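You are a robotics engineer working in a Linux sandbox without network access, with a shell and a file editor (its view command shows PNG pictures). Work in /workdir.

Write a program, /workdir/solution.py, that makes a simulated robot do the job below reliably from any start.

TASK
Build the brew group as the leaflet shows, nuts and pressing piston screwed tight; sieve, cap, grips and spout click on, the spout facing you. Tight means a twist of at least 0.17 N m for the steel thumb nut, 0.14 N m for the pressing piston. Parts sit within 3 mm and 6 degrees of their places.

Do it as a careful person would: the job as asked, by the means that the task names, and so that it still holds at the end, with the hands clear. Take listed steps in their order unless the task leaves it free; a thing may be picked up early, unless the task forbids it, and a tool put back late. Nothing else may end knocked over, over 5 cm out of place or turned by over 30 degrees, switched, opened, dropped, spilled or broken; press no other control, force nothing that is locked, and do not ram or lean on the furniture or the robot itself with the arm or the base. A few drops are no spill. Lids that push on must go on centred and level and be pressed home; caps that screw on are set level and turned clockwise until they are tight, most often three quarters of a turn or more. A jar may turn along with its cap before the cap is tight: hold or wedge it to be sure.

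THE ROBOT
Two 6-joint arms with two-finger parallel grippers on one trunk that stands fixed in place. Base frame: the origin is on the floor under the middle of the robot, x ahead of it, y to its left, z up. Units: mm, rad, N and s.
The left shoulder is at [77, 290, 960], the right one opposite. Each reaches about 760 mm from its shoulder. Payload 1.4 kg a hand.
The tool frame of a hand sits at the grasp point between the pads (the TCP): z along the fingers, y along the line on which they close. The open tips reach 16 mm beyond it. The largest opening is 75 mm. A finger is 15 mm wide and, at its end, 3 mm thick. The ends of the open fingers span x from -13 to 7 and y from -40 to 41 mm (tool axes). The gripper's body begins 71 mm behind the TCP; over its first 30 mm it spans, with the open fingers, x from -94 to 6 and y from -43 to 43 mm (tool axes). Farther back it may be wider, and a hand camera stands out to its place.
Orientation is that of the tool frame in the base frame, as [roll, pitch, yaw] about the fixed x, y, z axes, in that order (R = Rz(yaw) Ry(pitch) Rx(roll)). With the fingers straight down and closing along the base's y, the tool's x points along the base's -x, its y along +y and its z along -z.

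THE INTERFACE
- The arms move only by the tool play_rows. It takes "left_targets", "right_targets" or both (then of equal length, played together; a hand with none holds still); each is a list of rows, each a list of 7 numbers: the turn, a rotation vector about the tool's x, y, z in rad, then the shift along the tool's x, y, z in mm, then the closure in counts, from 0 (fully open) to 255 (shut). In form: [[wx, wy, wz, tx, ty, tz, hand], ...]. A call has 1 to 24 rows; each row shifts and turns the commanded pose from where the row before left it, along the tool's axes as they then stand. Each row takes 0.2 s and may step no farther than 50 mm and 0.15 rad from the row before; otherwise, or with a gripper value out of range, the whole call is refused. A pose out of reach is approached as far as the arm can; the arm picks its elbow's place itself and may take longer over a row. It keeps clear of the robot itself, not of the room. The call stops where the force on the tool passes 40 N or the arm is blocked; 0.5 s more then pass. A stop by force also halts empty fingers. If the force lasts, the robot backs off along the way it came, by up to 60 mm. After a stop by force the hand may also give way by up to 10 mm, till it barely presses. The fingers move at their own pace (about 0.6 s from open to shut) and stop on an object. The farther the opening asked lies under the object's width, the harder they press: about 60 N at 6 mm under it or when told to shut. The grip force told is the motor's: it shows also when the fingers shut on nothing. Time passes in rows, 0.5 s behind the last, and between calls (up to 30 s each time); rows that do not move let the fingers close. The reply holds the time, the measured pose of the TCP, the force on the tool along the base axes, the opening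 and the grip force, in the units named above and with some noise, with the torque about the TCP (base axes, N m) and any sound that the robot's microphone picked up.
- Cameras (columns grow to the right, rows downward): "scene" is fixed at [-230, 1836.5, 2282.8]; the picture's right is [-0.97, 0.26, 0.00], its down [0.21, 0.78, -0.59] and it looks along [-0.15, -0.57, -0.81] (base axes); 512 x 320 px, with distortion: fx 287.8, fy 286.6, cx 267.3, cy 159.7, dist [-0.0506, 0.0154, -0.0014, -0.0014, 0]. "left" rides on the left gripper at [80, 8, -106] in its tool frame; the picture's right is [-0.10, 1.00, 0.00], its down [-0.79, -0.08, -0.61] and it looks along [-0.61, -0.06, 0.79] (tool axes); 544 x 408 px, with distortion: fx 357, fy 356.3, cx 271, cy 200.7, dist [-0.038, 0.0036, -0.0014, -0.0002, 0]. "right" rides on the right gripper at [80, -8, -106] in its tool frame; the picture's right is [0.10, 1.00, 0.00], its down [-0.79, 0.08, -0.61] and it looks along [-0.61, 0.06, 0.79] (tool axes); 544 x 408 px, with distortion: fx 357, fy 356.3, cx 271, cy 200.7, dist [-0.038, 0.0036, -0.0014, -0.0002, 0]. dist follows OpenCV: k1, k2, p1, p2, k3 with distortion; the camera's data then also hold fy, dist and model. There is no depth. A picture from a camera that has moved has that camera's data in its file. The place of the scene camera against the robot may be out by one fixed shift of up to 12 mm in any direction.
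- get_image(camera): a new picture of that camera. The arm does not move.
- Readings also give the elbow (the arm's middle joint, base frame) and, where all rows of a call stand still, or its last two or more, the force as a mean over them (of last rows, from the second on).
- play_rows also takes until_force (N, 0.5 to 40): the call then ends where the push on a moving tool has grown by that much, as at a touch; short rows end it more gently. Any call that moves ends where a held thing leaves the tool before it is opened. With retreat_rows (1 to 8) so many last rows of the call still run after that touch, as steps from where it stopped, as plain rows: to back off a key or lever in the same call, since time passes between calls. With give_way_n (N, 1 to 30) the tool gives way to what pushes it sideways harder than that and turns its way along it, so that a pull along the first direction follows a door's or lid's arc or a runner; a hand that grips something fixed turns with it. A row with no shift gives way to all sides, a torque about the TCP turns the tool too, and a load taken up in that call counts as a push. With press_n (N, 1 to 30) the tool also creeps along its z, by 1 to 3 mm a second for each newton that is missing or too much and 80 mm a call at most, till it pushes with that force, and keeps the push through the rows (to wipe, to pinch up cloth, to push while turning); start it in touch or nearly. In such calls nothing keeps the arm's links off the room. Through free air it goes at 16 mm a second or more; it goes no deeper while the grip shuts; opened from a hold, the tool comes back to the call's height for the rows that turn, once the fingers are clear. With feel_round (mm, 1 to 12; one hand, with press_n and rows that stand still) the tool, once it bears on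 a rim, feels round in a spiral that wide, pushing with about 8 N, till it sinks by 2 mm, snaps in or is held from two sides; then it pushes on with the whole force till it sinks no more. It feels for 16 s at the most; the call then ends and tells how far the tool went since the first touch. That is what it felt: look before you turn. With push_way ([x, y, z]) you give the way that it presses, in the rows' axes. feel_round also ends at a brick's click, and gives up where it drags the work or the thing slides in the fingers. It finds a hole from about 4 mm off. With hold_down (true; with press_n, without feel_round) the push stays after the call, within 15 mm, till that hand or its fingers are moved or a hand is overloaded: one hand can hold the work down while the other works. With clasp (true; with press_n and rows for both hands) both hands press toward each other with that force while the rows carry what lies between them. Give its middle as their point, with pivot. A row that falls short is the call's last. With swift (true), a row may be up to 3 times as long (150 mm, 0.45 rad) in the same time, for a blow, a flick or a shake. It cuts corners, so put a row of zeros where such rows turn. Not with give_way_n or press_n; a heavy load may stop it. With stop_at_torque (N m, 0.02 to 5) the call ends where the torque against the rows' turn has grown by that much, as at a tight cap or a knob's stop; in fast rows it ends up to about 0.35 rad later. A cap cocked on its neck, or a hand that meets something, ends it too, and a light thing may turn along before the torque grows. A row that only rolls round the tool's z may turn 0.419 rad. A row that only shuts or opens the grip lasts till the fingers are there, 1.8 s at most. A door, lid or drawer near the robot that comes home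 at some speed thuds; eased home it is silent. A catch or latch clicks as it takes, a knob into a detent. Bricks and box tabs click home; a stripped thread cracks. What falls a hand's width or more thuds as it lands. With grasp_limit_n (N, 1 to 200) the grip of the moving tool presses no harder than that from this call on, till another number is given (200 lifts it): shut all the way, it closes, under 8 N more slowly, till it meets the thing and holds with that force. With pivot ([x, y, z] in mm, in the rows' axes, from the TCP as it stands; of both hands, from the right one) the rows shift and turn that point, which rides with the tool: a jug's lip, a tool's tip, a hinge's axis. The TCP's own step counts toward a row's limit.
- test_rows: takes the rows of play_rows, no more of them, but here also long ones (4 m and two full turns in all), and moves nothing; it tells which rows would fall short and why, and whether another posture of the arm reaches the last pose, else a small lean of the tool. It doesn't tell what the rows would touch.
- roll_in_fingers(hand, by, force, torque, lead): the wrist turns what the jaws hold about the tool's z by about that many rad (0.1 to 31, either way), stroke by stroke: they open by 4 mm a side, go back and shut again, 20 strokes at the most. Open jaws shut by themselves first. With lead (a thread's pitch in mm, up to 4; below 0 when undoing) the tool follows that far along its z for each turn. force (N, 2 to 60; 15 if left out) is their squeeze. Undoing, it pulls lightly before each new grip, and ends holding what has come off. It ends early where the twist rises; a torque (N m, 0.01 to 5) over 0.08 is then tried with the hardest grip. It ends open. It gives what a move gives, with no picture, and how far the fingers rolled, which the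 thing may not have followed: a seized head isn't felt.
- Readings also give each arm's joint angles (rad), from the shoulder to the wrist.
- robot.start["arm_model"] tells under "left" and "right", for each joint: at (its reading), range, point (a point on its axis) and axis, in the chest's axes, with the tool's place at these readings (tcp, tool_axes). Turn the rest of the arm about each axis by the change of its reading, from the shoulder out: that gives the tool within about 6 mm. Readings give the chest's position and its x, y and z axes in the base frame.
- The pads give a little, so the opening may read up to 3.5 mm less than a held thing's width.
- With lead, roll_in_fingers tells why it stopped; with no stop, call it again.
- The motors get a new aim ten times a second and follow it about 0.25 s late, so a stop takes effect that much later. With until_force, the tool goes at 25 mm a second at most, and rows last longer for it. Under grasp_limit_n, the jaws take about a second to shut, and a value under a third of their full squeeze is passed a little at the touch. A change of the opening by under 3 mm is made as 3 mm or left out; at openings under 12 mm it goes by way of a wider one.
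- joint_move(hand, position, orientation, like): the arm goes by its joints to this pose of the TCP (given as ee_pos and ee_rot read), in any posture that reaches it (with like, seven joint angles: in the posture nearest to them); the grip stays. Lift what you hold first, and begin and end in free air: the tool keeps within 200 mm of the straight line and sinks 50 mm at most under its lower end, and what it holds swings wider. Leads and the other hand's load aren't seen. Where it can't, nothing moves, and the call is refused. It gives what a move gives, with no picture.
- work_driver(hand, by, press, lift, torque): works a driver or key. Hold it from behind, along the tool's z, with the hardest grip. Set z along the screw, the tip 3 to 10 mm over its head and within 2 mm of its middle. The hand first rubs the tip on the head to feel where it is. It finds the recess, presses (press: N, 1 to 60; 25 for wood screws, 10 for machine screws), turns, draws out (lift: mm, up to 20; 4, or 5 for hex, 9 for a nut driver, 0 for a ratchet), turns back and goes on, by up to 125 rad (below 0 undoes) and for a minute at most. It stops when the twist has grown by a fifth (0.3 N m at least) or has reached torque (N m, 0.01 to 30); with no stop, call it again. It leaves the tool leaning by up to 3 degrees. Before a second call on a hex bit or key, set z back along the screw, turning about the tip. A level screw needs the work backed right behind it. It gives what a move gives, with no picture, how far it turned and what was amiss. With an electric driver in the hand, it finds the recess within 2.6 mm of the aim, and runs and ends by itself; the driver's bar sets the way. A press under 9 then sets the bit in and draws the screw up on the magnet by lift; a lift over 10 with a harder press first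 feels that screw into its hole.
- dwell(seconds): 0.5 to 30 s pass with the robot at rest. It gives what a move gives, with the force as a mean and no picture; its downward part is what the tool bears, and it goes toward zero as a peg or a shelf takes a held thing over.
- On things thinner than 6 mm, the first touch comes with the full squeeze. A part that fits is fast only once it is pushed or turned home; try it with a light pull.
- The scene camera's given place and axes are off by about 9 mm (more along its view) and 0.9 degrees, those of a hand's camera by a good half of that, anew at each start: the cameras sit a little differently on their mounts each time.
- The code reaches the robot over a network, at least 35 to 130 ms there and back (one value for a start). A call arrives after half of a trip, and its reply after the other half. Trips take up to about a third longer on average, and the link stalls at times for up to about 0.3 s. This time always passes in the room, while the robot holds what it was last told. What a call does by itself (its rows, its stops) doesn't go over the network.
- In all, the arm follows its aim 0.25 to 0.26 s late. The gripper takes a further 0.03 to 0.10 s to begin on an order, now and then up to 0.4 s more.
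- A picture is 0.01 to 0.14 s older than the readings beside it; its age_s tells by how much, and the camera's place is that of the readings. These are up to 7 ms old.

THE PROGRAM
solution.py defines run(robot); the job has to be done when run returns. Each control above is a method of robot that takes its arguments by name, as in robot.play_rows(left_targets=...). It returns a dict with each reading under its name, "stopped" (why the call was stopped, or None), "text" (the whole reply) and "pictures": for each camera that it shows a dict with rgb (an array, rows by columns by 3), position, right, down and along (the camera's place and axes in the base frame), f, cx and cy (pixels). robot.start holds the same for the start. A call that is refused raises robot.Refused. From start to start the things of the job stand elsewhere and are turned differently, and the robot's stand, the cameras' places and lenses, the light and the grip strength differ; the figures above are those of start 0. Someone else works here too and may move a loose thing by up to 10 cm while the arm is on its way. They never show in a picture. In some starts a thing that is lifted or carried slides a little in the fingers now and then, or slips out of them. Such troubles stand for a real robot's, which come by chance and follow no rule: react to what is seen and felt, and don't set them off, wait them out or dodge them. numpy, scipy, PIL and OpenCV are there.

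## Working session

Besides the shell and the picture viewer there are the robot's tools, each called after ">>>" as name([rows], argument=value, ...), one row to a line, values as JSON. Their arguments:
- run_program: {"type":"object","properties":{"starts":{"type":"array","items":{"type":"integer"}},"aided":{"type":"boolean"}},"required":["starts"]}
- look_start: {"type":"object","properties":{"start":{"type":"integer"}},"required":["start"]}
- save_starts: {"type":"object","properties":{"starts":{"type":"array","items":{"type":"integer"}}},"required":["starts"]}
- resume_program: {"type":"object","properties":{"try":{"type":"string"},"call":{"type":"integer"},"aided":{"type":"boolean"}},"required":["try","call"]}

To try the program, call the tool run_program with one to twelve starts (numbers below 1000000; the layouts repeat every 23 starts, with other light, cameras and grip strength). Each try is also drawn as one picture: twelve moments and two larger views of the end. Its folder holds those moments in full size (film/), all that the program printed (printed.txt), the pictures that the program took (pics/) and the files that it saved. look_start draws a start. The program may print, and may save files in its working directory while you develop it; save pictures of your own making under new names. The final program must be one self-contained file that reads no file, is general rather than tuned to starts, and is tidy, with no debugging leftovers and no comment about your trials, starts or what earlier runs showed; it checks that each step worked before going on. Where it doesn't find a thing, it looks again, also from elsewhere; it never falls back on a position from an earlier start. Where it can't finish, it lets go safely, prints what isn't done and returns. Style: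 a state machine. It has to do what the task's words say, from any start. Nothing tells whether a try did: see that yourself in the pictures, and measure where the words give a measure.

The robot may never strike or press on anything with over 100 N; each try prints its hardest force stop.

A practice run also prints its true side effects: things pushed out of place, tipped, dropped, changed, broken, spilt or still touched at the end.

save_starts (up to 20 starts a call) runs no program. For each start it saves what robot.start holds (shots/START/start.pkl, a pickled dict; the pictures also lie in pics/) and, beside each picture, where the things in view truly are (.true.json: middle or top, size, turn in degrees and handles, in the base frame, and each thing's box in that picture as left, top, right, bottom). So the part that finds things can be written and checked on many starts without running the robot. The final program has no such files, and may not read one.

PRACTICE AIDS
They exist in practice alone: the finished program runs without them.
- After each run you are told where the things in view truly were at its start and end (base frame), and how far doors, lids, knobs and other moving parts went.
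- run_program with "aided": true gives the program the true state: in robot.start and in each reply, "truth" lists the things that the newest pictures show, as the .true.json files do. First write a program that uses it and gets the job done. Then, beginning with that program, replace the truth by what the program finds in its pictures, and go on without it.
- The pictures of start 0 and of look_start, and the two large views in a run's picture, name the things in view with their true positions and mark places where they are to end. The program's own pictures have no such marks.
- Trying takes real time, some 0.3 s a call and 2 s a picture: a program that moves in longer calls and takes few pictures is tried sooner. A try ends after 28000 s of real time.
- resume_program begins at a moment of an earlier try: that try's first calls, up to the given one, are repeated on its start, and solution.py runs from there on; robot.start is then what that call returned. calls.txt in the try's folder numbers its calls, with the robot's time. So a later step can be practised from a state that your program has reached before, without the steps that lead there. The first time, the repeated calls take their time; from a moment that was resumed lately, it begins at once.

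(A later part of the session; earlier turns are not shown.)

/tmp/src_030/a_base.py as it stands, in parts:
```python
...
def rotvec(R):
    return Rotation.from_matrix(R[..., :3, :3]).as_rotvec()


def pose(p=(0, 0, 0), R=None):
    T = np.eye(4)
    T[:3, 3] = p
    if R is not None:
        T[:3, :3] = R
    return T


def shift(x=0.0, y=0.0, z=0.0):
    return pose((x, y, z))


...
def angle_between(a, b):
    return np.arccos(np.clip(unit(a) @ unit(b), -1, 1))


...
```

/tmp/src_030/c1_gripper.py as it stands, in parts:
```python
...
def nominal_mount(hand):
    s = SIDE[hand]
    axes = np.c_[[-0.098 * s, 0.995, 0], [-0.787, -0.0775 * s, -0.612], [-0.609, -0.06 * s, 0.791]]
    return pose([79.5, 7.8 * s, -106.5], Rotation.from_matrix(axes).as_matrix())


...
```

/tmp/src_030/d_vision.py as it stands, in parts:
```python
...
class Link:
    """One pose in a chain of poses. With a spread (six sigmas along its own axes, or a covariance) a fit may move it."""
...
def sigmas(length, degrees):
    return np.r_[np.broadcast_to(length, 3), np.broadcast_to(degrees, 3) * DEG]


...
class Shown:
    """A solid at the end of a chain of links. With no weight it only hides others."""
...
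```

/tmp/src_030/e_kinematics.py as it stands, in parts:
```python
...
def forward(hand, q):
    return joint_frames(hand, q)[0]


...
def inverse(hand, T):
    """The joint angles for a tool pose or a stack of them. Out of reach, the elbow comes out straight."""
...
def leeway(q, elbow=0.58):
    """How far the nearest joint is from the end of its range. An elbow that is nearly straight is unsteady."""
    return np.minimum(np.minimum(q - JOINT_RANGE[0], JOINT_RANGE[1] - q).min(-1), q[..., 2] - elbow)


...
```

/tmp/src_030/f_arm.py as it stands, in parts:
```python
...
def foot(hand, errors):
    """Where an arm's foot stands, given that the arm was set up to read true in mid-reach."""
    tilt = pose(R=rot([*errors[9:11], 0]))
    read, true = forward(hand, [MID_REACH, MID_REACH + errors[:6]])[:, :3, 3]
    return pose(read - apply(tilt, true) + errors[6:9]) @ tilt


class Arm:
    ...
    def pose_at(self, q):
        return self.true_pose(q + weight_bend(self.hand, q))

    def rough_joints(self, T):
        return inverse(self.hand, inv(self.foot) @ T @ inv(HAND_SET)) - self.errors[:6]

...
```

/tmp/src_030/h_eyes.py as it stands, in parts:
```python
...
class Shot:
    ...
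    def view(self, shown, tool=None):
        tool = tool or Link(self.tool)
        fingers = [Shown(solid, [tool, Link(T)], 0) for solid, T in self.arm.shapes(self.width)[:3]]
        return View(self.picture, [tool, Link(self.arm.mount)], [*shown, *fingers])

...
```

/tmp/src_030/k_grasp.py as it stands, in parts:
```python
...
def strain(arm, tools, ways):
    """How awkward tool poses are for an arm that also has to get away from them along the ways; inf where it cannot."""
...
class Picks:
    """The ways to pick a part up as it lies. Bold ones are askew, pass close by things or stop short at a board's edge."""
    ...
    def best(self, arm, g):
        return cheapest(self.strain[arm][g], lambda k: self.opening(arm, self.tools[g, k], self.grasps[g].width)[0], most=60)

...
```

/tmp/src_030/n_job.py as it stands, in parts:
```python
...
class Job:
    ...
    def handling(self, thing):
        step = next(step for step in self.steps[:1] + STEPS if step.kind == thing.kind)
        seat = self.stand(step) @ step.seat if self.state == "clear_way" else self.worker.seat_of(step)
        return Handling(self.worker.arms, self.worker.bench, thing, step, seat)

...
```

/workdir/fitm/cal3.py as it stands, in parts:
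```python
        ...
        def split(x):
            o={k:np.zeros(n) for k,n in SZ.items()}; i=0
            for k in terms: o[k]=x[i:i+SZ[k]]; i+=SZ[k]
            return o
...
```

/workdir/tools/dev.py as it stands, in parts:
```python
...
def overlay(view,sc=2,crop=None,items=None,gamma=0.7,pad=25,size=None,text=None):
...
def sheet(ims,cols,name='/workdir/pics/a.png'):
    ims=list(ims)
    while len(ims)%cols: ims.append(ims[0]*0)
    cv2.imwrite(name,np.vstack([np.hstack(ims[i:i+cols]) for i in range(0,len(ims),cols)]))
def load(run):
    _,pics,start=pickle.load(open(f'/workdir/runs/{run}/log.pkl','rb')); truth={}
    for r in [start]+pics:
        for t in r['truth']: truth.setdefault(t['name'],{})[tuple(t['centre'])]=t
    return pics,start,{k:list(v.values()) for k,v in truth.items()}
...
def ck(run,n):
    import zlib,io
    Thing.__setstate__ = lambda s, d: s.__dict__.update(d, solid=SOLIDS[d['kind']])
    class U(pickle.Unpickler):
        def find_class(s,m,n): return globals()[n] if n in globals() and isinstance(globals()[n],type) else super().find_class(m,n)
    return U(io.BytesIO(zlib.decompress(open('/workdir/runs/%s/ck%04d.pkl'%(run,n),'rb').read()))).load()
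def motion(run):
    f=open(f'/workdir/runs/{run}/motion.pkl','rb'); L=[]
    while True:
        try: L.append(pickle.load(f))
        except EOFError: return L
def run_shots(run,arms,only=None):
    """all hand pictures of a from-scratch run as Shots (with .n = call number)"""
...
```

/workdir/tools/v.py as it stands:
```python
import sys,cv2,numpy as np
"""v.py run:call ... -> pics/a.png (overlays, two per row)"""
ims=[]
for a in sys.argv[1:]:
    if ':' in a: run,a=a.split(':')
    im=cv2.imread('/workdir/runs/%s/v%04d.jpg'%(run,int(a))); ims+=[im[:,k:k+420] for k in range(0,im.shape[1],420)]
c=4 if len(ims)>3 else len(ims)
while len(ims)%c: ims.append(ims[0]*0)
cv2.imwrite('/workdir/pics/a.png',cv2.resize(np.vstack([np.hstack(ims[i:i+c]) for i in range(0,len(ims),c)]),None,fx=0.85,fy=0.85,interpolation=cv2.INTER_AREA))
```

```bash
cd /workdir; cat src/e_kinematics.py; python3 - <<'E'
exec(open('tools/dev.py').read())
for m in motion('030_start53'):
    if 547<m[0]<566: print(m[0],m[1],'q',m[5].round(3),'aim-q',((m[4][-1]-m[5])*1000).round(),m[8],m[7][-2:])
j=ck('030_start53',553); print([a.errors for a in j.worker.arms])
E
f=$(ls runs/030_start53/pics/*_right.json | sort -t/ -k4 -n | tail -1); cat $f | tr -d ' \n' | cut -c1-500; echo $f
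```

```text
# ---------------------------------------------------------------- the arm's kinematics
# Joints: yaw, shoulder, elbow, wrist pitch, wrist lean and roll, counted alike for both arms.

SHOULDERS = {hand: np.array([60.0, 300.0 * SIDE[hand], 960.0]) for hand in HANDS}
AXES = (2, 1, 1, 1, 0, 2)
LIMBS = np.array([[0, 0, 0], [20, 0, 0], [0, 0, 264], [-60, 0, 245], [0, 0, -74], [0, 0, 0]], float)
WRIST_TO_TOOL = pose([-44, 0, -166.3], np.diag([-1.0, 1, -1]))
PITCH_ZERO = np.array([0, 0, 0, np.pi, 0, 0])
JOINT_RANGE = np.array([[-2.4, -1.2, 0.42, -1.535, -1.535, -2.059], [2.4, 2.05, 3.0, 1.535, 1.535, 2.059]])


def about(axis, angles):
    """Rotation matrices about a coordinate axis."""
    i, j = (axis + 1) % 3, (axis + 2) % 3
    R = np.zeros(np.shape(angles) + (3, 3))
    R[..., axis, axis] = 1
    R[..., i, i] = R[..., j, j] = np.cos(angles)
    R[..., j, i] = np.sin(angles)
    R[..., i, j] = -R[..., j, i]
    return R


def joint_frames(hand, q):
    """The tool's pose, and each joint's place and axis, for one set of joint angles or a stack of them."""
    q = np.asarray(q) - PITCH_ZERO
    R, p, places, axes = np.broadcast_to(np.eye(3), q.shape[:-1] + (3, 3)), SHOULDERS[hand], [], []
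    for k, axis in enumerate(AXES):
        p = p + R @ LIMBS[k]
        R = R @ about(axis, q[..., k])
        places.append(p)
        axes.append(R[..., axis])
    T = np.zeros(q.shape[:-1] + (4, 4))
    T[..., :3, :3], T[..., :3, 3], T[..., 3, 3] = R, p, 1
    return T @ WRIST_TO_TOOL, np.stack(places, -2), np.stack(axes, -2)


def forward(hand, q):
    return joint_frames(hand, q)[0]


def jacobian(hand, q):
    """How the joints shift and turn the tool, along the base axes."""
    T, places, axes = joint_frames(hand, q)
    return np.c_[np.cross(axes, T[:3, 3] - places), axes].T


def inverse(hand, T):
    """The joint angles for a tool pose or a stack of them. Out of reach, the elbow comes out straight."""
    W = T @ inv(WRIST_TO_TOOL)
    w = W[..., :3, 3] - SHOULDERS[hand]
    yaw = np.arctan2(w[..., 1], w[..., 0])
    R = about(2, -yaw) @ W[..., :3, :3]
    pitch, lean = np.arctan2(R[..., 0, 2], R[..., 2, 2]), -np.arcsin(R[..., 1, 2].clip(-1, 1))
    roll = np.arctan2(R[..., 1, 0], R[..., 1, 1])
    out = np.hypot(w[..., 0], w[..., 1]) - LIMBS[4, 2] * np.sin(pitch) - LIMBS[1, 0]
    up = w[..., 2] - LIMBS[4, 2] * np.cos(pitch)
    upper, fore = np.linalg.norm(LIMBS[2:4], axis=1)
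    bend = np.arccos(((out ** 2 + up ** 2 - upper ** 2 - fore ** 2) / (2 * upper * fore)).clip(-1, 1))
    shoulder = np.arctan2(out, up) - np.arctan2(fore * np.sin(bend), upper + fore * np.cos(bend))
    elbow = bend - np.arctan2(LIMBS[3, 0], LIMBS[3, 2])
    return np.stack([yaw, shoulder, elbow, np.pi + pitch - shoulder - elbow, lean, roll], -1)


def leeway(q, elbow=0.58):
    """How far the nearest joint is from the end of its range. An elbow that is nearly straight is unsteady."""
    return np.minimum(np.minimum(q - JOINT_RANGE[0], JOINT_RANGE[1] - q).min(-1), q[..., 2] - elbow)


def read_joints(hand, reading):
    """The joint angles that best agree with both the joints and the tool pose of a reading."""
    raw, s = reading[hand + "_joint angles"], SIDE[hand]
    q = np.array([-s * raw[0], raw[1], raw[3], raw[4], s * (raw[5] - np.pi / 2), s * raw[6]])
    miss = reading[hand + "_ee_pos"] - forward(hand, q)[:3, 3]
    J = jacobian(hand, q)[:3]
    return q + J.T @ np.linalg.solve(J @ J.T + 200.0 ** 2 * np.eye(3), miss)


548 right q [-0.55  0.1   1.68  1.29  0.02  0.31] aim-q [ -5. -19.  11.   7.  -8.  10.] [2.7, -0.3, 0.7] ['follow', 'play']
549 left q [-0.56  1.06  0.97  0.54 -0.27 -0.36] aim-q [  6.  24.  -8.  -9. -13.  -9.] [-2.3, 1.0, 0.7] ['follow', 'play']
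551 left q [ 0.47  0.17  1.61  1.42  0.04 -0.24] aim-q [  5. -13.   4.  10.  10.   8.] [1.2, 1.0, -0.6] ['follow', 'play']
552 right q [0.2  1.18 0.65 1.1  0.55 1.31] aim-q [  4.  17. -21.   4.  11.  11.] [-5.1, -1.0, 0.5] ['follow', 'play']
554 right q [ 0.29  0.83  1.04  1.    0.03 -0.06] aim-q [  7. -37.  21. -18. -11. -16.] [4.6, 1.0, 0.6] ['follow', 'play']
556 right q [-0.07  0.82  1.33  0.74  0.71  1.27] aim-q [  3.  17.  18. -20.  14.   7.] [-0.4, 0.2, 1.6] ['follow', 'play']
558 right q [0.15 1.14 0.77 1.03 0.72 1.35] aim-q [  2.  23. -21.   9.  15.  13.] [-4.5, -0.4, 0.0] ['follow', 'play']
560 right q [ 0.29  0.83  1.05  0.99  0.03 -0.06] aim-q [  9. -31.   5.  -4. -16. -13.] [2.5, 0.6, -0.9] ['follow', 'play']
562 right q [-0.06  0.82  1.33  0.74  0.7   1.27] aim-q [  2.  18.  11. -13.  17.   9.] [0.3, 0.1, 0.8] ['follow', 'play']
564 right q [0.15 1.14 0.76 1.03 0.72 1.34] aim-q [  2.  19. -14.   8.  14.  15.] [-5.5, -0.6, 0.1] ['follow', 'play']
[array([ 0.  ,  0.01, -0.  , -0.05, -0.04, -0.02,  1.51,  1.94,  0.54,  0.  , -0.01]), array([-0.  ,  0.01, -0.02,  0.12, -0.02,  0.03, -0.97, -1.4 ,  1.6 , -0.01, -0.01])]
{"position":[594.4,-273.3,846.2],"right":[-0.9912,-0.0587,-0.119],"down":[-0.1273,0.1676,0.9776],"along":[-0.0374,0.9841,-0.1735],"f":357.0,"cx":271.0,"cy":200.7,"fy":356.3,"dist":[-0.038,0.0036,-0.0014,-0.0002,0],"model":"radial","age_s":0.088}
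runs/030_start53/pics/655_right.json
```

```bash
cd /workdir; cat > /tmp/a.py <<'E'
exec(open('tools/dev.py').read())
j=ck('030_start53',553); w=j.worker
S=run_shots('030_start53',w.arms,set(range(545,572)))
calls=[int(l.split()[0]) for l in open('runs/030_start53/calls.txt') if 'get_image' in l]
files=[f for f in sorted(glob.glob('runs/030_start53/pics/*_[lr]*.png'),key=lambda f:int(f.split('/')[-1].split('_')[0])) if '/000_' not in f]
F=dict(zip(calls[-len(files):],files)); ims=[]
for s in S:
    d=json.load(open(F[s.n][:-3]+'json'))
    dev=(forward(s.arm.hand,s.q)@nominal_mount(s.arm.hand))[:3,3]-d['position']
    tool=Link(s.tool,sigmas(10,1.0)); near=[t for t in w.bench.things+w.bench.boards if np.linalg.norm(t.middle-j.thing.middle)<300]
    v=s.view([Shown(t.solid,[Link(t.T)]) for t in near],tool); fit([v],(60,50,40,30,20,14,10,7,5,4,3,2,1.5),200)
    print(s.n,s.arm.hand,s.q,dev.round(1),'fit',(tool.T-s.tool)[:3,3].round(1),rotvec(tool.T[:3,:3]@s.tool[:3,:3].T)/DEG)
    ims.append(overlay(v,1,text=str(s.n)))
sheet(ims[:6],3)
E
python3 /tmp/a.py
```

```text
545 right [0.48 0.9  0.96 1.2  0.73 1.6 ] [-1.2 -1.1 -0. ] fit [-4.7  7.5 -3.4] [2.17 1.68 2.11]
547 right [ 0.29  0.83  1.05  1.    0.03 -0.06] [0.3 0.1 0.7] fit [ 0.4  0.7 -0.2] [0.25 0.52 0.2 ]
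550 left [-0.56  1.06  0.97  0.54 -0.27 -0.36] [ 0.2  0.7 -0.4] fit [ 2.4  1.8 -0.2] [-0.27  0.1  -0.03]
553 right [0.2  1.18 0.65 1.1  0.54 1.31] [1.2 0.3 1.4] fit [-16.9  -2.2 -14.2] [-0.42  3.2   0.08]
555 right [ 0.29  0.83  1.04  1.    0.02 -0.06] [ 0.4 -0.   0.5] fit [ 0.2  0.1 -0.2] [0.13 0.51 0.13]
557 right [-0.07  0.82  1.33  0.74  0.71  1.27] [0.3 0.  0.3] fit [ 0.1  2.  -0. ] [0.18 0.44 0.02]
559 right [0.15 1.14 0.77 1.03 0.72 1.35] [0.4 0.2 0.3] fit [-11.5  -0.1 -10.8] [-0.07  2.68  0.25]
561 right [ 0.29  0.83  1.05  0.99  0.03 -0.06] [0.3 0.  0.4] fit [ 0.5  0.  -0.1] [0.1  0.52 0.14]
563 right [-0.06  0.82  1.33  0.74  0.7   1.27] [0.1 0.2 0.4] fit [ 0.1  1.5 -0. ] [ 0.11  0.47 -0.02]
565 right [0.15 1.14 0.76 1.03 0.72 1.34] [0.6 0.2 0.2] fit [-12.3  -0.2 -11.3] [-0.08  2.85  0.24]
567 right [ 0.29  0.83  1.04  1.    0.03 -0.07] [ 0.6 -0.2  0.5] fit [ 0.3 -0.1 -0.4] [0.14 0.55 0.14]
569 right [-0.06  0.82  1.33  0.74  0.7   1.26] [0.2 0.2 0.5] fit [ 0.1  1.5 -0.1] [0.16 0.43 0.  ]
571 right [0.15 1.14 0.76 1.04 0.72 1.35] [0.5 0.3 0.4] fit [-13.2  -0.9 -12.2] [-0.12  2.97  0.15]
```

View /workdir/pics/a.png

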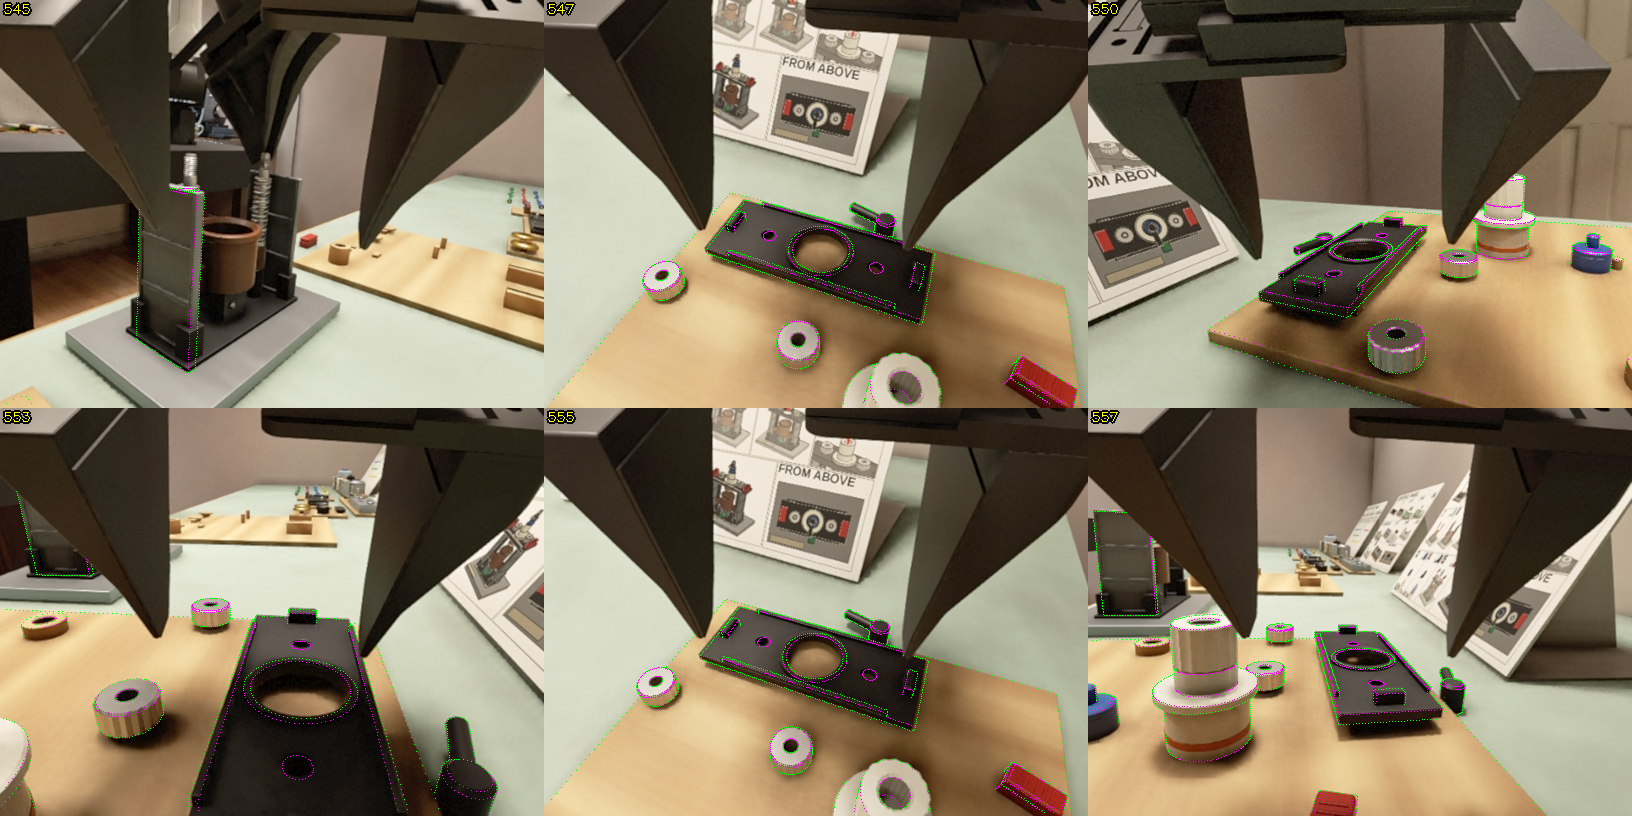

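```bash
cd /workdir; cat > /tmp/a.py <<'E'
exec(open('tools/dev.py').read())
rows=[]
for run in sorted(glob.glob('runs/02[789]_*')+glob.glob('runs/030_*')):
    run=run[5:]
    try: L=motion(run)
    except: continue
    for l in open(f'runs/{run}/out.txt'):
        m=re.match(r'\s*(\d+)\s+take (.*) (left|right) ([\d.-]+) (\[.*\])',l)
        if m:
            n=int(m[1]); M=[x for x in L if x[0]<n and x[1]==m[3]]
            if M: rows.append((run,n,m[2],m[3],float(m[4]),np.array(eval(m[5])),M[-1][5]))
print(len(rows))
for r in rows:
    if r[6][2]<0.8 or r[4]<0.3 or np.linalg.norm(r[5])>4.5:
        if not(r[0]=='030_start53' and r[1]>560): print(*r)
E
python3 /tmp/a.py; sed -n 550,560p runs/030_start53/calls.txt
```

```text
355
028_start10 449 side frame left 0.88 [ 0.32 -0.17 -0.93] [ 0.12  1.02  0.66  1.48 -0.02  1.57]
028_start11 142 grip right 0.5 [-0.97 -0.15  0.89] [ 0.45  1.24  0.7   0.52 -0.04 -0.11]
028_start12 508 head plate right 0.74 [ 6.3 -1.3  2. ] [-0.07  1.18  0.63  1.25  0.   -1.55]
028_start18 72 plunger right 0.65 [-1.7  0.1  0.7] [ 0.38  1.12  0.74  0.93  0.03 -0.16]
028_start6 498 head plate right 0.66 [ 0.4 -2.2  0.1] [ 0.33  1.13  0.72  0.92 -0.1  -0.27]
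028_start6 528 thumb nut left 0.39 [ 1.1 -1.6  0.3] [-0.53  1.17  0.71  1.23 -0.21  1.74]
029_start32 549 side frame left 0.79 [ 1.6 -1.2 -0. ] [0.03 0.99 0.66 1.46 0.01 0.09]
029_start34 112 grip right 0.55 [-2.7 -0.7  1.8] [0.42 1.21 0.78 0.46 0.21 0.41]
029_start36 196 locking pin left 0.72 [ 2.3  1.2 -0.9] [ 0.3   1.29  0.67  0.85 -0.48  1.63]
029_start36 526 side frame left 0.19 [ 0.9 -1.7 -0.9] [ 0.14  0.68  1.29  0.71 -0.07 -0.11]
029_start39 985 spout left 0.29 [ 0.6  1.  -0.1] [-0.52  1.05  0.97  0.84 -0.5  -1.02]
029_start42 759 thumb nut right 0.29 [ 0.11  0.23 -0.46] [ 0.25  1.    0.96  0.92  0.01 -0.09]
030_start26 96 spout right 0.71 [-1.1 -4.9 -0.1] [ 0.92  1.11  0.93  1.3  -0.29  0.67]
030_start26 938 grip left 0.38 [2.1 0.2 0.5] [-0.69  1.17  0.76  1.19  0.14 -1.93]
030_start28 482 thumb nut left 0.28 [-0.2 -0.2 -1.5] [-0.62  1.08  0.83  1.2  -0.02  1.25]
030_start28 824 cap left 0.75 [ 0.7  1.3 -1.4] [-0.64  1.15  0.76  1.17 -0.19  1.74]
030_start29 451 head plate right 0.65 [ 0.5 -2.3  0.5] [ 0.34  1.15  0.69  0.92 -0.11 -0.28]
030_start29 485 thumb nut left 0.2 [ 1.6 -0.8  0.7] [-0.54  1.16  0.74  1.2  -0.21  1.79]
030_start29 497 thumb nut left 0.18 [ 1.5  1.3 -0.6] [-0.54  1.13  0.79  1.16 -0.21  1.85]
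030_start29 771 plunger left 0.76 [-0.28  0.46  0.17] [-0.99  1.1   0.78  0.73 -0.09 -0.11]
030_start31 830 plunger right 0.83 [-0.33  0.77  0.74] [0.05 1.09 0.79 0.89 0.01 0.07]
030_start37 584 thumb nut right 0.54 [-0.45  0.8  -0.57] [ 0.23  1.12  0.78  1.25 -0.01  0.55]
030_start53 155 locking pin left 0.56 [-1.9  2.1  0.6] [-0.14  1.18  0.77  0.56  0.28  0.34]
030_start53 553 head plate right 0.04 [-2.4 -0.6 -1.1] [0.2  1.18 0.65 1.1  0.54 1.31]
030_start53 559 head plate right 0.03 [ 1.1 -0.3  2.7] [0.15 1.14 0.77 1.03 0.72 1.35]
550 1204.0 s get_image
551 1216.8 s play_rows
552 1221.0 s play_rows
553 1221.0 s get_image
554 1224.6 s play_rows
555 1224.7 s get_image
556 1228.2 s play_rows
557 1228.2 s get_image
558 1230.6 s play_rows
559 1230.6 s get_image
560 1234.4 s play_rows
```

View /workdir/runs/030_start53/film.png

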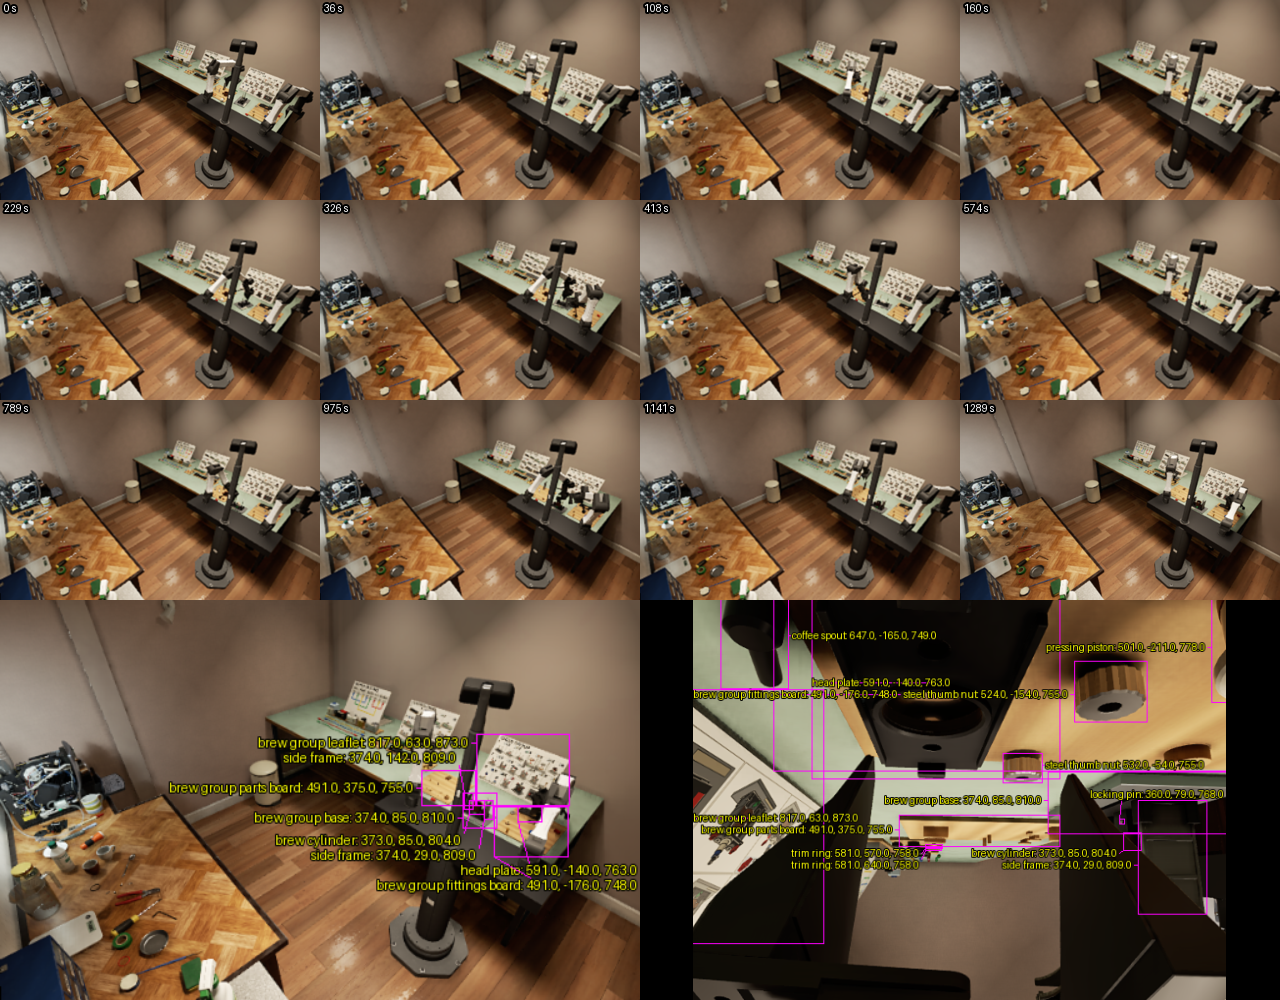

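```bash
cd /workdir; cat > /tmp/a.py <<'E'
exec(open('tools/dev.py').read())
for run in sorted(glob.glob('runs/02[89]_*')+glob.glob('runs/030_*')):
    run=run[5:]
    L=motion(run); cks=sorted(int(f[-8:-4]) for f in glob.glob(f'runs/{run}/ck*.pkl'))
    try: j=ck(run,cks[2])
    except Exception as e: print(run,e); continue
    A=j.worker.body.arms; print(run,[(a.errors[3].round(2),(a.foot@pose(SHOULDERS[a.hand]+[300,0,0]))[:3,3]-SHOULDERS[a.hand]-[300,0,0]) for a in A.values()])
    for l in open(f'runs/{run}/out.txt'):
        m=re.match(r'\s*(\d+)\s+take (.*) (left|right) ([\d.-]+) (\[.*\])',l)
        if m:
            n=int(m[1]); q=[x for x in L if x[0]<n and x[1]==m[3]][-1][5]; e=inverse(m[3],A[m[3]].pose_at(q))[2]
            if min(e,q[2])<0.72 and not (run=='030_start53' and n>560): print('    ',n,m[2],m[3],m[4],m[5],'elbow',q[2].round(2),'true',e.round(2))
E
python3 /tmp/a.py
```

```text
028_start10 [(-0.02, array([-3.22,  0.66,  6.77])), (0.04, array([ 7.98, -0.53,  3.23]))]
     449 side frame left 0.88 [0.32, -0.17, -0.93] elbow 0.66 true 0.69
028_start11 [(0.04, array([11.31,  5.38,  3.53])), (-0.02, array([-6.21,  3.55,  6.94]))]
     142 grip right 0.5 [-0.97, -0.15, 0.89] elbow 0.7 true 0.78
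028_start12 [(-0.01, array([-0.24,  0.89, 10.89])), (0.09, array([21.45,  2.04,  2.82]))]
     508 head plate right 0.74 [6.3, -1.3, 2.0] elbow 0.63 true 0.24
     692 thumb nut right 0.63 [1.2, 1.1, 0.4] elbow 0.96 true 0.7
     856 pressing piston right 0.59 [1.9, -0.6, 1.7] elbow 0.86 true 0.56
028_start13 [(-0.06, array([-15.69,  -0.26,   6.03])), (0.06, array([12.25, -4.33,  2.66]))]
028_start14 [(0.02, array([ 4.19, -2.35,  5.84])), (0.01, array([ 2.87, -3.35,  2.28]))]
028_start15 [(0.02, array([ 5.3 , -1.83,  4.59])), (-0.02, array([-4.8 , -1.56,  5.54]))]
028_start17 [(-0.01, array([ 1.2 , -2.86,  9.17])), (0.02, array([ 1.95, -3.41,  6.44]))]
028_start18 [(-0.0, array([4.86, 3.49, 6.47])), (-0.01, array([-1.13,  7.97,  7.58]))]
028_start19 [(-0.05, array([-9.59,  3.62,  9.63])), (0.08, array([14.46,  2.91,  0.68]))]
028_start6 [(-0.02, array([-3.48, -1.38,  8.05])), (0.04, array([ 9.19, -3.41,  3.82]))]
     498 head plate right 0.66 [0.4, -2.2, 0.1] elbow 0.72 true 0.6
     528 thumb nut left 0.39 [1.1, -1.6, 0.3] elbow 0.71 true 0.73
029_start30 [(-0.05, array([-11.67,   5.22,   4.51])), (0.11, array([20.8 ,  4.25, -6.49]))]
029_start32 [(0.05, array([9.59, 0.15, 2.75])), (0.02, array([ 7.39, -1.39,  5.32]))]
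     549 side frame left 0.79 [1.6, -1.2, -0.0] elbow 0.66 true 0.45
029_start34 [(0.04, array([11.92,  5.33,  3.73])), (-0.02, array([-7.  ,  2.84,  6.47]))]
029_start36 [(-0.06, array([-15.37,  -0.96,   5.02])), (0.06, array([12.29, -3.6 ,  2.34]))]
     196 locking pin left 0.72 [2.3, 1.2, -0.9] elbow 0.67 true 0.89
029_start39 [(-0.04, array([-9.9 ,  1.17,  8.25])), (0.03, array([ 5.16, -0.97,  5.47]))]
029_start42 [(-0.05, array([-9.44,  5.67,  9.92])), (0.08, array([13.79,  0.97,  1.25]))]
     876 thumb nut right 0.59 [0.49, 0.23, -0.36] elbow 0.85 true 0.64
     1210 grip right 0.73 [0.2, -1.2, -1.2] elbow 0.82 true 0.6
030_start23 [(-0.04, array([-7.68,  1.04,  8.84])), (0.01, array([ 4.5 , -1.34,  5.63]))]
030_start26 [(-0.05, array([-12.33,   1.14,   5.21])), (-0.01, array([-4.34, -2.99,  4.93]))]
030_start28 [(0.02, array([4.27, 1.08, 5.31])), (-0.03, array([-3.12,  2.54,  9.15]))]
     824 cap left 0.75 [0.7, 1.3, -1.4] elbow 0.76 true 0.7
030_start29 [(-0.02, array([-3.35, -0.89,  8.09])), (0.04, array([ 9.27, -3.61,  3.55]))]
     451 head plate right 0.65 [0.5, -2.3, 0.5] elbow 0.69 true 0.55
030_start31 [(-0.03, array([-7.67,  3.7 ,  7.96])), (0.04, array([ 7.12, -2.06,  2.06]))]
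     830 plunger right 0.83 [-0.33, 0.77, 0.74] elbow 0.79 true 0.7
030_start37 [(0.02, array([ 4.48, -1.01,  6.47])), (0.01, array([ 1.6 , -5.1 ,  3.71]))]
030_start53 [(-0.05, array([-11.74,   5.25,   4.22])), (0.12, array([20.73,  4.43, -7.01]))]
     553 head plate right 0.04 [-2.4, -0.6, -1.1] elbow 0.65 true 0.24
     559 head plate right 0.03 [1.1, -0.3, 2.7] elbow 0.77 true 0.24
030_start57 [(0.04, array([11.73,  5.19,  3.79])), (-0.02, array([-6.24,  3.53,  6.27]))]
     412 spring left 0.71 [-0.6, -2.2, 1.0] elbow 0.82 true 0.63
```

```bash
cd /workdir; grep -n "leeway(" src/*.py | cut -c1-170; grep -n -A12 "head plate" src/c2_parts.py | cut -c1-200 | head -60; cat > /tmp/a.py <<'E'
exec(open('tools/dev.py').read())
j=ck('030_start57',496); w=j.worker; th=j.thing; j.state='fetch'
print(th.T, [ (t.kind,t.middle) for t in w.loose if np.linalg.norm(t.middle-th.middle)<200], w.bench.boards[1].T[:3,3])
h=j.handling(th); arm=w.arms[1]
for bold in (False,True):
    P=Picks(h.spaces,h.grasps,th,bold)
    for g,G in enumerate(h.grasps):
        q=arm.rough_joints(P.tools[g]); lw=leeway(q); k=lw.argmax()
        if lw[k]>-0.12:
            T=P.tools[g,k]; low=(T[2,:3]@HAND_CORNERS.T).min()+T[2,3]
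            print(bold,g,G.width,G.cost,G.T[:3,3],'lw',lw[k].round(2),leeway(arm.rough_joints(shift(z=LIFT)@T)).round(2),'pitch',round(angle_between(T[:3,2],-Z)/DEG),'y',T[2,1].round(2),'low',low.round(),'strain',P.strain[arm][g].min().round(1),P.best(arm,g))
E
python3 /tmp/a.py
```

```text
src/e_kinematics.py:64:def leeway(q, elbow=0.58):
src/j_space.py:88:        return [*postures[leeway(postures) > 0.03], q - [0, 0.3, 0, 0, 0, 0]]
src/j_space.py:97:            nodes += [q for q in scattered if leeway(q) > 0.05 and self.clearance(q) > 6][:count // 3]
src/j_space.py:131:            if costs[k] < best[0] and leeway(postures[k]) > 0.07 and all(self.clearance(postures[k], w) > 14 for w in (WIDEST, 24)):
src/k_grasp.py:68:    spare = np.min([leeway(postures)] + [leeway(arm.rough_joints(pose(way) @ tools)) + 0.03 for way in ways], 0)
src/l_screw.py:28:            free = leeway(postures[0]) > 0.1 and leeway(postures[1], 0.48) > 0.03
src/m_worker.py:393:            if leeway(arm.joints_for(tool), 0.46) < 0.02:
src/m_worker.py:529:            if leeway(q) < 0.03 or space.clearance(q) < 0:
src/n_job.py:173:        if leeway(arm.joints_for(tool)) < 0.04 or abs(tool[2, 1]) > 0.14:
77:    "head plate": plate_solid(),
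78-    "thumb nut": Solid([Turned([(4.25, 0), (8, 0), (8, 4.5), (12.3, 4.5), (12.3, 14.1), (11.5, 14.9), (4.25, 14.9)])]),
79-    "pressing piston": Solid([Turned([
80-        (0, 0), (18.1, 0), (19.1, 1), (19.1, 26), (23, 26), (23, 29.3), (13.6, 29.3), (13.6, 39.5), (13.9, 39.8),
81-        (13.9, 59.6), (6.35, 59.6), (6.35, 40), (0, 40)])]),
82-    "plunger": Solid([Turned([(0, 0), (4.7, 0), (5.9, 1.2), (5.9, 28.7), (4.6, 30), (0, 30)])]),
83-    "cap": Solid([Turned([
84-        (0, 10), (6.2, 10), (6.2, 1.5), (7.5, 0), (11.95, 0), (11.95, 13.8), (10.5, 14.9), (3.9, 14.9), (3.9, 22.8),
85-        (2.9, 23.8), (0, 23.8)])]),
86-    "spout": Solid([Turned([(0, 9), (4.3, 9), (4.3, 0), (7.9, 0), (7.9, 17.5), (6.4, 19), (0, 19)]),
87-                    Turned([(0, 5), (4, 5), (4, 31.1), (3.2, 31.9), (0, 31.9)], shift(z=14.1) @ turn(X, np.pi / 2))]),
88-    "grip": grip_solid(),
89-}
90:PAINT = {"base": ("light", "dark"), "head plate": ("dark",), "cylinder": ("brown",), "side frame": ("light", "dark"),
91-         "pressing piston": ("light",), "ejector piston": ("light",), "sieve": ("light",), "spring": ("light",),
92-         "locking pin": ("green",), "piston ring": ("orange",), "thumb nut": ("light",), "cap": ("blue",),
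93-         "grip": ("red",), "spout": ("dark",), "plunger": ("brass",), "parts board": ("wood",), "fittings board": ("wood",)}
94:WEIGHT = {"side frame": 0.9, "head plate": 0.7, "cylinder": 0.4, "pressing piston": 0.6, "thumb nut": 0.3}
95:TWOFOLD = ("cylinder", "side frame", "head plate", "grip")
96-NOT_ROUND = TWOFOLD + ("base", "spout")
97-EITHER_WAY_UP = ("piston ring", "spring", "plunger", "side frame")
98-
99-
100-def symmetries(kind, steps=24):
101-    """The turns about its own axis after which a part looks the same."""
102-    count = 2 if kind in TWOFOLD else 1 if kind in NOT_ROUND else steps
103-    return np.array([turn(Z, 2 * np.pi * k / count) for k in range(count)])
104-
105-
106-@functools.cache
107-def centre_of_mass(kind):
[[   0.19   -0.95    0.25  698.15]
 [   0.98    0.19   -0.04 -185.  ]
 [  -0.01    0.26    0.97  747.25]
 [   0.      0.      0.      1.  ]] [('head plate', array([ 699.92, -185.3 ,  753.96])), ('pressing piston', array([ 560.31, -282.03,  777.79])), ('thumb nut', array([ 606.95, -147.74,  755.39])), ('grip', array([645.02, -23.83, 744.08]))] [ 540.14 -177.53  740.  ]
True 56 57.5 0.625 [-36.16   0.     4.73] lw 0.24 0.4 pitch 96 y 0.29 low 629.0 strain inf (inf, None)
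True 57 57.5 0.625 [-36.3   0.    6.7] lw 0.38 0.48 pitch 87 y 0.25 low 651.0 strain inf (inf, None)
True 58 57.5 0.625 [-36.09   0.     8.66] lw 0.32 0.39 pitch 77 y 0.22 low 671.0 strain inf (inf, None)
True 59 57.5 0.625 [-35.55   0.    10.55] lw 0.06 0.1 pitch 67 y 0.18 low 694.0 strain inf (inf, None)
True 134 57.5 0.625 [36.16  0.    4.73] lw 0.24 0.4 pitch 96 y 0.29 low 629.0 strain inf (inf, None)
True 135 57.5 0.625 [36.3  0.   6.7] lw 0.38 0.48 pitch 87 y 0.25 low 651.0 strain inf (inf, None)
True 136 57.5 0.625 [36.09  0.    8.66] lw 0.32 0.39 pitch 77 y 0.22 low 671.0 strain inf (inf, None)
True 137 57.5 0.625 [35.55  0.   10.55] lw 0.06 0.1 pitch 67 y 0.18 low 694.0 strain inf (inf, None)
True 160 57.5 1.25 [-61.16   0.     4.73] lw 0.25 0.38 pitch 96 y 0.29 low 630.0 strain inf (inf, None)
True 161 57.5 1.25 [-61.3   0.    6.7] lw 0.39 0.43 pitch 87 y 0.25 low 651.0 strain inf (inf, None)
True 162 57.5 1.25 [-61.09   0.     8.66] lw 0.33 0.4 pitch 77 y 0.22 low 671.0 strain inf (inf, None)
True 163 57.5 1.25 [-60.55   0.    10.55] lw 0.06 0.1 pitch 67 y 0.18 low 694.0 strain inf (inf, None)
True 232 57.5 1.25 [61.16  0.    4.73] lw 0.25 0.38 pitch 96 y 0.29 low 630.0 strain inf (inf, None)
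True 233 57.5 1.25 [61.3  0.   6.7] lw 0.39 0.43 pitch 87 y 0.25 low 651.0 strain inf (inf, None)
True 234 57.5 1.25 [61.09  0.    8.66] lw 0.33 0.4 pitch 77 y 0.22 low 671.0 strain inf (inf, None)
True 235 57.5 1.25 [60.55  0.   10.55] lw 0.06 0.1 pitch 67 y 0.18 low 694.0 strain inf (inf, None)
True 259 60.4 1.8 [ 45.8  -10.12  14.91] lw 0.09 0.01 pitch 37 y 0.16 low 777.0 strain inf (inf, None)
True 270 60.4 1.8 [-45.8   10.12  14.91] lw 0.09 0.01 pitch 37 y 0.16 low 777.0 strain inf (inf, None)
True 291 62 3 [45.   11.22 14.17] lw 0.13 0.1 pitch 46 y 0.14 low 752.0 strain 4.4 (inf, None)
True 304 62 3 [45.   -9.8  16.01] lw 0.07 -0.01 pitch 37 y 0.16 low 778.0 strain inf (inf, None)
True 316 62 3 [-45.     9.8   16.01] lw 0.07 -0.01 pitch 37 y 0.16 low 778.0 strain inf (inf, None)
True 328 62 3 [-45.   -11.22  14.17] lw 0.13 0.1 pitch 46 y 0.14 low 752.0 strain 4.4 (inf, None)
```

```bash
cd /workdir; python3 tools/v.py 030_start57:496; cat src/c1_gripper.py
```

```text
# ---------------------------------------------------------------- the gripper's shape (tool frame)

HANDS = ("left", "right")
SIDE = {"left": 1, "right": -1}
OTHER = {"left": "right", "right": "left"}
WIDEST = 75.0
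TIP = 15.3
PAD = shift(z=10)
FINGER_LEVELS = (  # z, back x, front x, inner y, outer y; y counts from the face of the tip
    (TIP, -5.75, 6.5, 0.0, 2.73), (-11.4, -30.9, 6.3, 1.0, 7.53), (-42.0, -56.0, 6.05, 2.3, 20.4),
    (-54.2, -94.0, 5.95, 2.8, 25.55), (-61.9, -94.0, 5.9, 3.1, 24.75))


def finger_solid(hand, side):
    """One finger with its slide, as it stands when the gripper is shut."""
    slices = [[(x, side * y, level[0]) for x in level[1:3] for y in level[3:]] for level in FINGER_LEVELS]
    slide = box((-44, 6) if side == SIDE[hand] else (-94, -44), (-35.5 * side, 24 * side), (-78, -62.5))
    return Solid([Hull(a + b) for a, b in zip(slices, slices[1:])] + [slide], spacing=2.5, grain=4.0)


def nominal_mount(hand):
    s = SIDE[hand]
    axes = np.c_[[-0.098 * s, 0.995, 0], [-0.787, -0.0775 * s, -0.612], [-0.609, -0.06 * s, 0.791]]
    return pose([79.5, 7.8 * s, -106.5], Rotation.from_matrix(axes).as_matrix())


def finger_outline(hand, width):
    """Points and tangents along the fingers' outline as the hand's own camera sees it."""
    outer = [np.array([front, y, z]) for z, _, front, _, y in FINGER_LEVELS]
    back = np.array([(-5.75, -0.07, TIP), (-27.15, 0.85, -7), (-41.73, 1.62, -26), (-55.95, 2.28, -42)])
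    lip, root = np.array([6.5, -0.07, TIP]), outer[4]
    both = [(outer[0], outer[1], 14), (outer[1], outer[3], 30), (lip, outer[0], 2), (lip, back[0], 6),
            (back[0], back[1], 16), (back[1], back[2], 14)]
    with_slide = [((5.9, -15, -63.07), (5.9, -28, -63.07), 14), ((3, -35.4, -65), (3, -35.4, -70), 5)]
    plain = [(outer[3], root, 6), (back[2], back[3], 10), (root, root - 14 * X, 12), (root - 19 * Y, root - 3 * Y, 12)]
    rows = []
    for side in (1, -1):
        for a, b, count in both + (with_slide if side == SIDE[hand] else plain):
            way = np.subtract(b, a)
            rows += [np.array([a + (0.08 + 0.84 * s) * way + width / 2 * Y, unit(way)]) * [1, side, 1]
                     for s in spread(count, 1)]
    return np.array(rows).transpose(1, 0, 2)


FINGERS = {(hand, side): finger_solid(hand, side) for hand in HANDS for side in (1, -1)}
PALM = Solid([box((-87, -1), (-48, 48), (-92, -74)), rod(31, -205, -92, shift(-44))], spacing=6.0, grain=9.0)
CAMERA_ARM = Solid([box((-14, 80), (-12, 12), (-124, -110)), box((70, 108), (-22, 22), (-136, -98))], spacing=6.0, grain=9.0)
HAND_BALLS = np.array([(-44, 0, -125, 45), (-44, 0, -75, 72), (-12, 0, -15, 48), (88, 0, -117, 35), (35, 0, -117, 25)], float)
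```

View /workdir/pics/a.png

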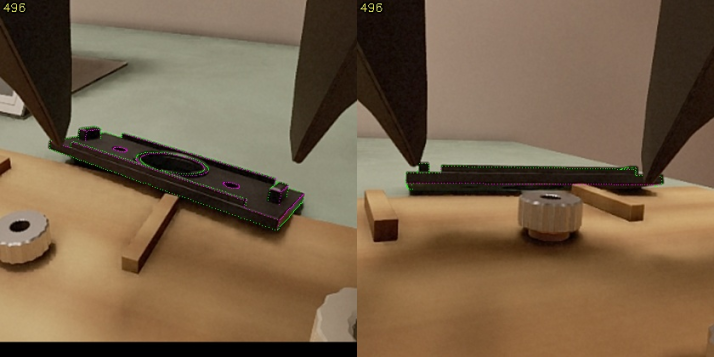

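```bash
cd /workdir; grep -v -E "settle|head pan" runs/030_start26/out.txt | awk '$1>=900 && $1<1045 || /Trouble/' | sed -E 's/scores \[[^]]*, ([0-9.]+)\]/sc \1/; s/cpu.*//' | cut -c1-200
```

```text
Trouble: the cylinder slipped from the fingers.
 900   misfit spout 0.77 [0.09, -0.09, -0.58, -0.71, 0.45, 0.1] no truth
 900 == done spout 
 900 == choose grip 
 900 == fetch grip 
 905   found grip 0.56 [334.0, -84.0, 747.0] yaw 14 lean 8 no truth
 905   plan seat 3.3 right pick22 put30 w30+20 [0. 0. 0.]
 909   take grip right 0.71 [-0.5, -1.2, 0.4]
 915   shut 29.2 30 1.8 [-0.1, 0.4, 3.6, 0.2, -0.4, -0.3]
 916 == present grip 
 921   anew grip 0.55 [-6.5, 0.1, 5.9, -0.2, 59.1, -1.1]
 921   sc 0.53 hand [-1.0, -0.1, 1.9, -0.1, 54.0, 1.5] shift [[-0.48, -0.31, 0.39], [0.28, 0.38, 0.17]] no truth
Trouble: the right arm was held up.
 922 == recover grip 
 926   found base 0.55 [373.0, 88.0, 810.0] yaw -92 lean 0 off [1.0, 0.7, 0.3] true yaw -92.0 tilt 0
 931 == choose grip 
 931 == fetch grip 
 936   found grip 0.62 [513.0, 7.0, 747.0] yaw 30 lean 0 no truth
 936   plan seat 1.8 left pick10 put10 w30+20 [0. 0. 0.]
 938   take grip left 0.38 [2.1, 0.2, 0.5]
 944   shut 29.5 30 1.7 [1.4, 0.3, 0.8, -0.2, 0.2, -0.3]
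 945 == present grip 
 951   anew grip 0.46 [-3.9, -0.1, 2.0, 0.4, -34.5, 0.3]
 951   sc 0.45 hand [-4.3, -0.1, -1.6, 0.3, 20.2, -0.2] shift [[-0.6, -0.4, 0.6], [1.6, 0.5, 1.6]] no truth
 954   sc 0.5 hand [-0.1, 0.0, -0.8, -0.4, 1.2, 0.2] shift [[-0.7, -0.2, 0.9], [0.9, 0.7, 1.4]] no truth
 954 == insert grip 
 956   over 0.58 [0.0, -0.0] [-0.3, 0.9, 4.9, 0.3, 1.9, -0.1]
 957   peck [1.0, -0.5, 1.7, -1.2, 0.7, 0.2]
 958   stir [-0.6, 0.5, 1.9, -1.1, 0.6, 0.5] 1.5
 961   over 0.27 [-0.09, -0.17] [0.1, 1.1, 3.8, 0.0, -0.2, -0.6]
 962   peck [1.5, 0.3, 2.5, -0.9, -1.5, -0.3]
 963   stir [0.9, 1.0, 2.7, -1.0, -1.7, -0.1] 1.6
 966   over 0.63 [-0.43, 0.48] [-0.3, 0.8, 3.2, -1.2, -2.0, 0.2]
 967   peck [1.2, 0.0, 2.9, -2.5, -3.4, 0.5]
 968   stir [1.2, 0.7, 2.9, -2.5, -3.6, 0.6] 1.9
 971   over 0.49 [-0.0, 0.33] [0.1, 1.2, 4.9, -0.4, -1.1, 0.2]
 972   peck [1.5, 0.2, 2.6, -1.7, -2.6, 0.6]
 973   stir [2.4, 0.7, 3.1, -1.7, -2.9, 0.5] 2.3
 981   over 1.3 [-0.62, 0.1] [-0.8, 0.2, 5.5, -0.4, 0.2, 0.2]
 982   peck [-0.4, -1.1, 2.0, -1.6, -0.6, 0.4]
 983   stir [1.0, 1.3, 1.9, -1.0, -0.6, 0.2] 2.7
 984 == present grip 
 988   anew grip 0.55 [-0.1, 0.1, 1.4, 0.1, -35.0, -0.0]
 988   sc 0.54 hand [-6.4, -0.2, -1.1, -0.5, 35.1, -0.0] shift [[-0.8, -0.0, 0.8], [1.3, 0.2, -0.8]] no truth
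 991   anew grip 0.54 [0.8, 0.2, -0.6, 0.2, -7.8, 0.3]
 991   sc 0.52 hand [-3.1, -0.2, 2.8, 0.6, 9.4, 0.2] shift [[-0.7, -0.3, 0.5], [1.1, 0.3, -0.8]] no truth
 994   sc 0.47 hand [-0.7, 0.0, 0.5, 0.2, 1.3, 0.0] shift [[-0.9, -0.2, 0.7], [1.3, 0.3, -0.9]] no truth
 994 == insert grip 
1000   over 0.52 [0.0, 0.0] [0.2, 0.7, 3.8, -0.1, 0.6, -0.1]
1001   peck [0.8, 0.7, 3.3, -1.0, -0.1, 0.1]
1002   stir [-0.7, 1.7, 3.2, -1.1, -0.6, 0.6] 1.5
1009   over 0.84 [0.16, 0.59] [-0.0, 2.5, 7.0, -2.6, -0.4, 0.6]
1010   peck [0.4, 2.2, 3.4, -5.2, -2.0, 1.5]
1011   stir [0.5, 2.6, 3.3, -5.0, -2.4, 1.8] 1.6
1019   over 6.4 [-0.12, -0.26] [-2.2, 6.6, 5.8, 11.0, 1.6, -1.1]
1020   peck [-1.1, 5.4, 2.5, 4.9, -3.1, 1.7]
1021   stir [-0.2, 6.2, 3.4, 3.8, -4.0, 2.2] 2.0
1024   over 0.47 [-0.1, 0.1] [-0.3, 2.9, 12.2, -0.5, -1.1, 0.7]
1025   peck [0.6, 0.2, 3.0, -2.9, -2.0, 0.9]
1026   stir [1.5, 1.0, 2.8, -2.8, -2.6, 1.2] 2.2
1033   over 0.84 [-0.24, -0.61] [-0.7, 0.3, 6.1, 1.0, 0.8, -0.3]
1034   peck [0.3, 0.1, 3.4, -1.7, -1.3, 0.9]
1035   stir [-0.0, 1.3, 3.2, -1.6, -1.9, 1.2] 2.6
1036 == present grip 
1040   anew grip 0.56 [2.5, 0.0, 0.2, 2.0, -31.9, 0.3]
1040   sc 0.56 hand [-3.7, 0.2, 2.2, 1.2, 31.9, 2.6] shift [[-0.6, -0.7, 0.3], [0.6, 1.1, 0.6]] no truth
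Trouble: the grip sits too far askew in the fingers.
1040 == recover grip 
1044   found base 0.5 [371.0, 88.0, 810.0] yaw -93 lean 0 off [0.3, 0.9, 0.4] true yaw -93.0 tilt 0
Trouble: the grip sits too far askew in the fingers.
Trouble: the grip sits too far askew in the fingers.
Trouble: the base was not found.
```

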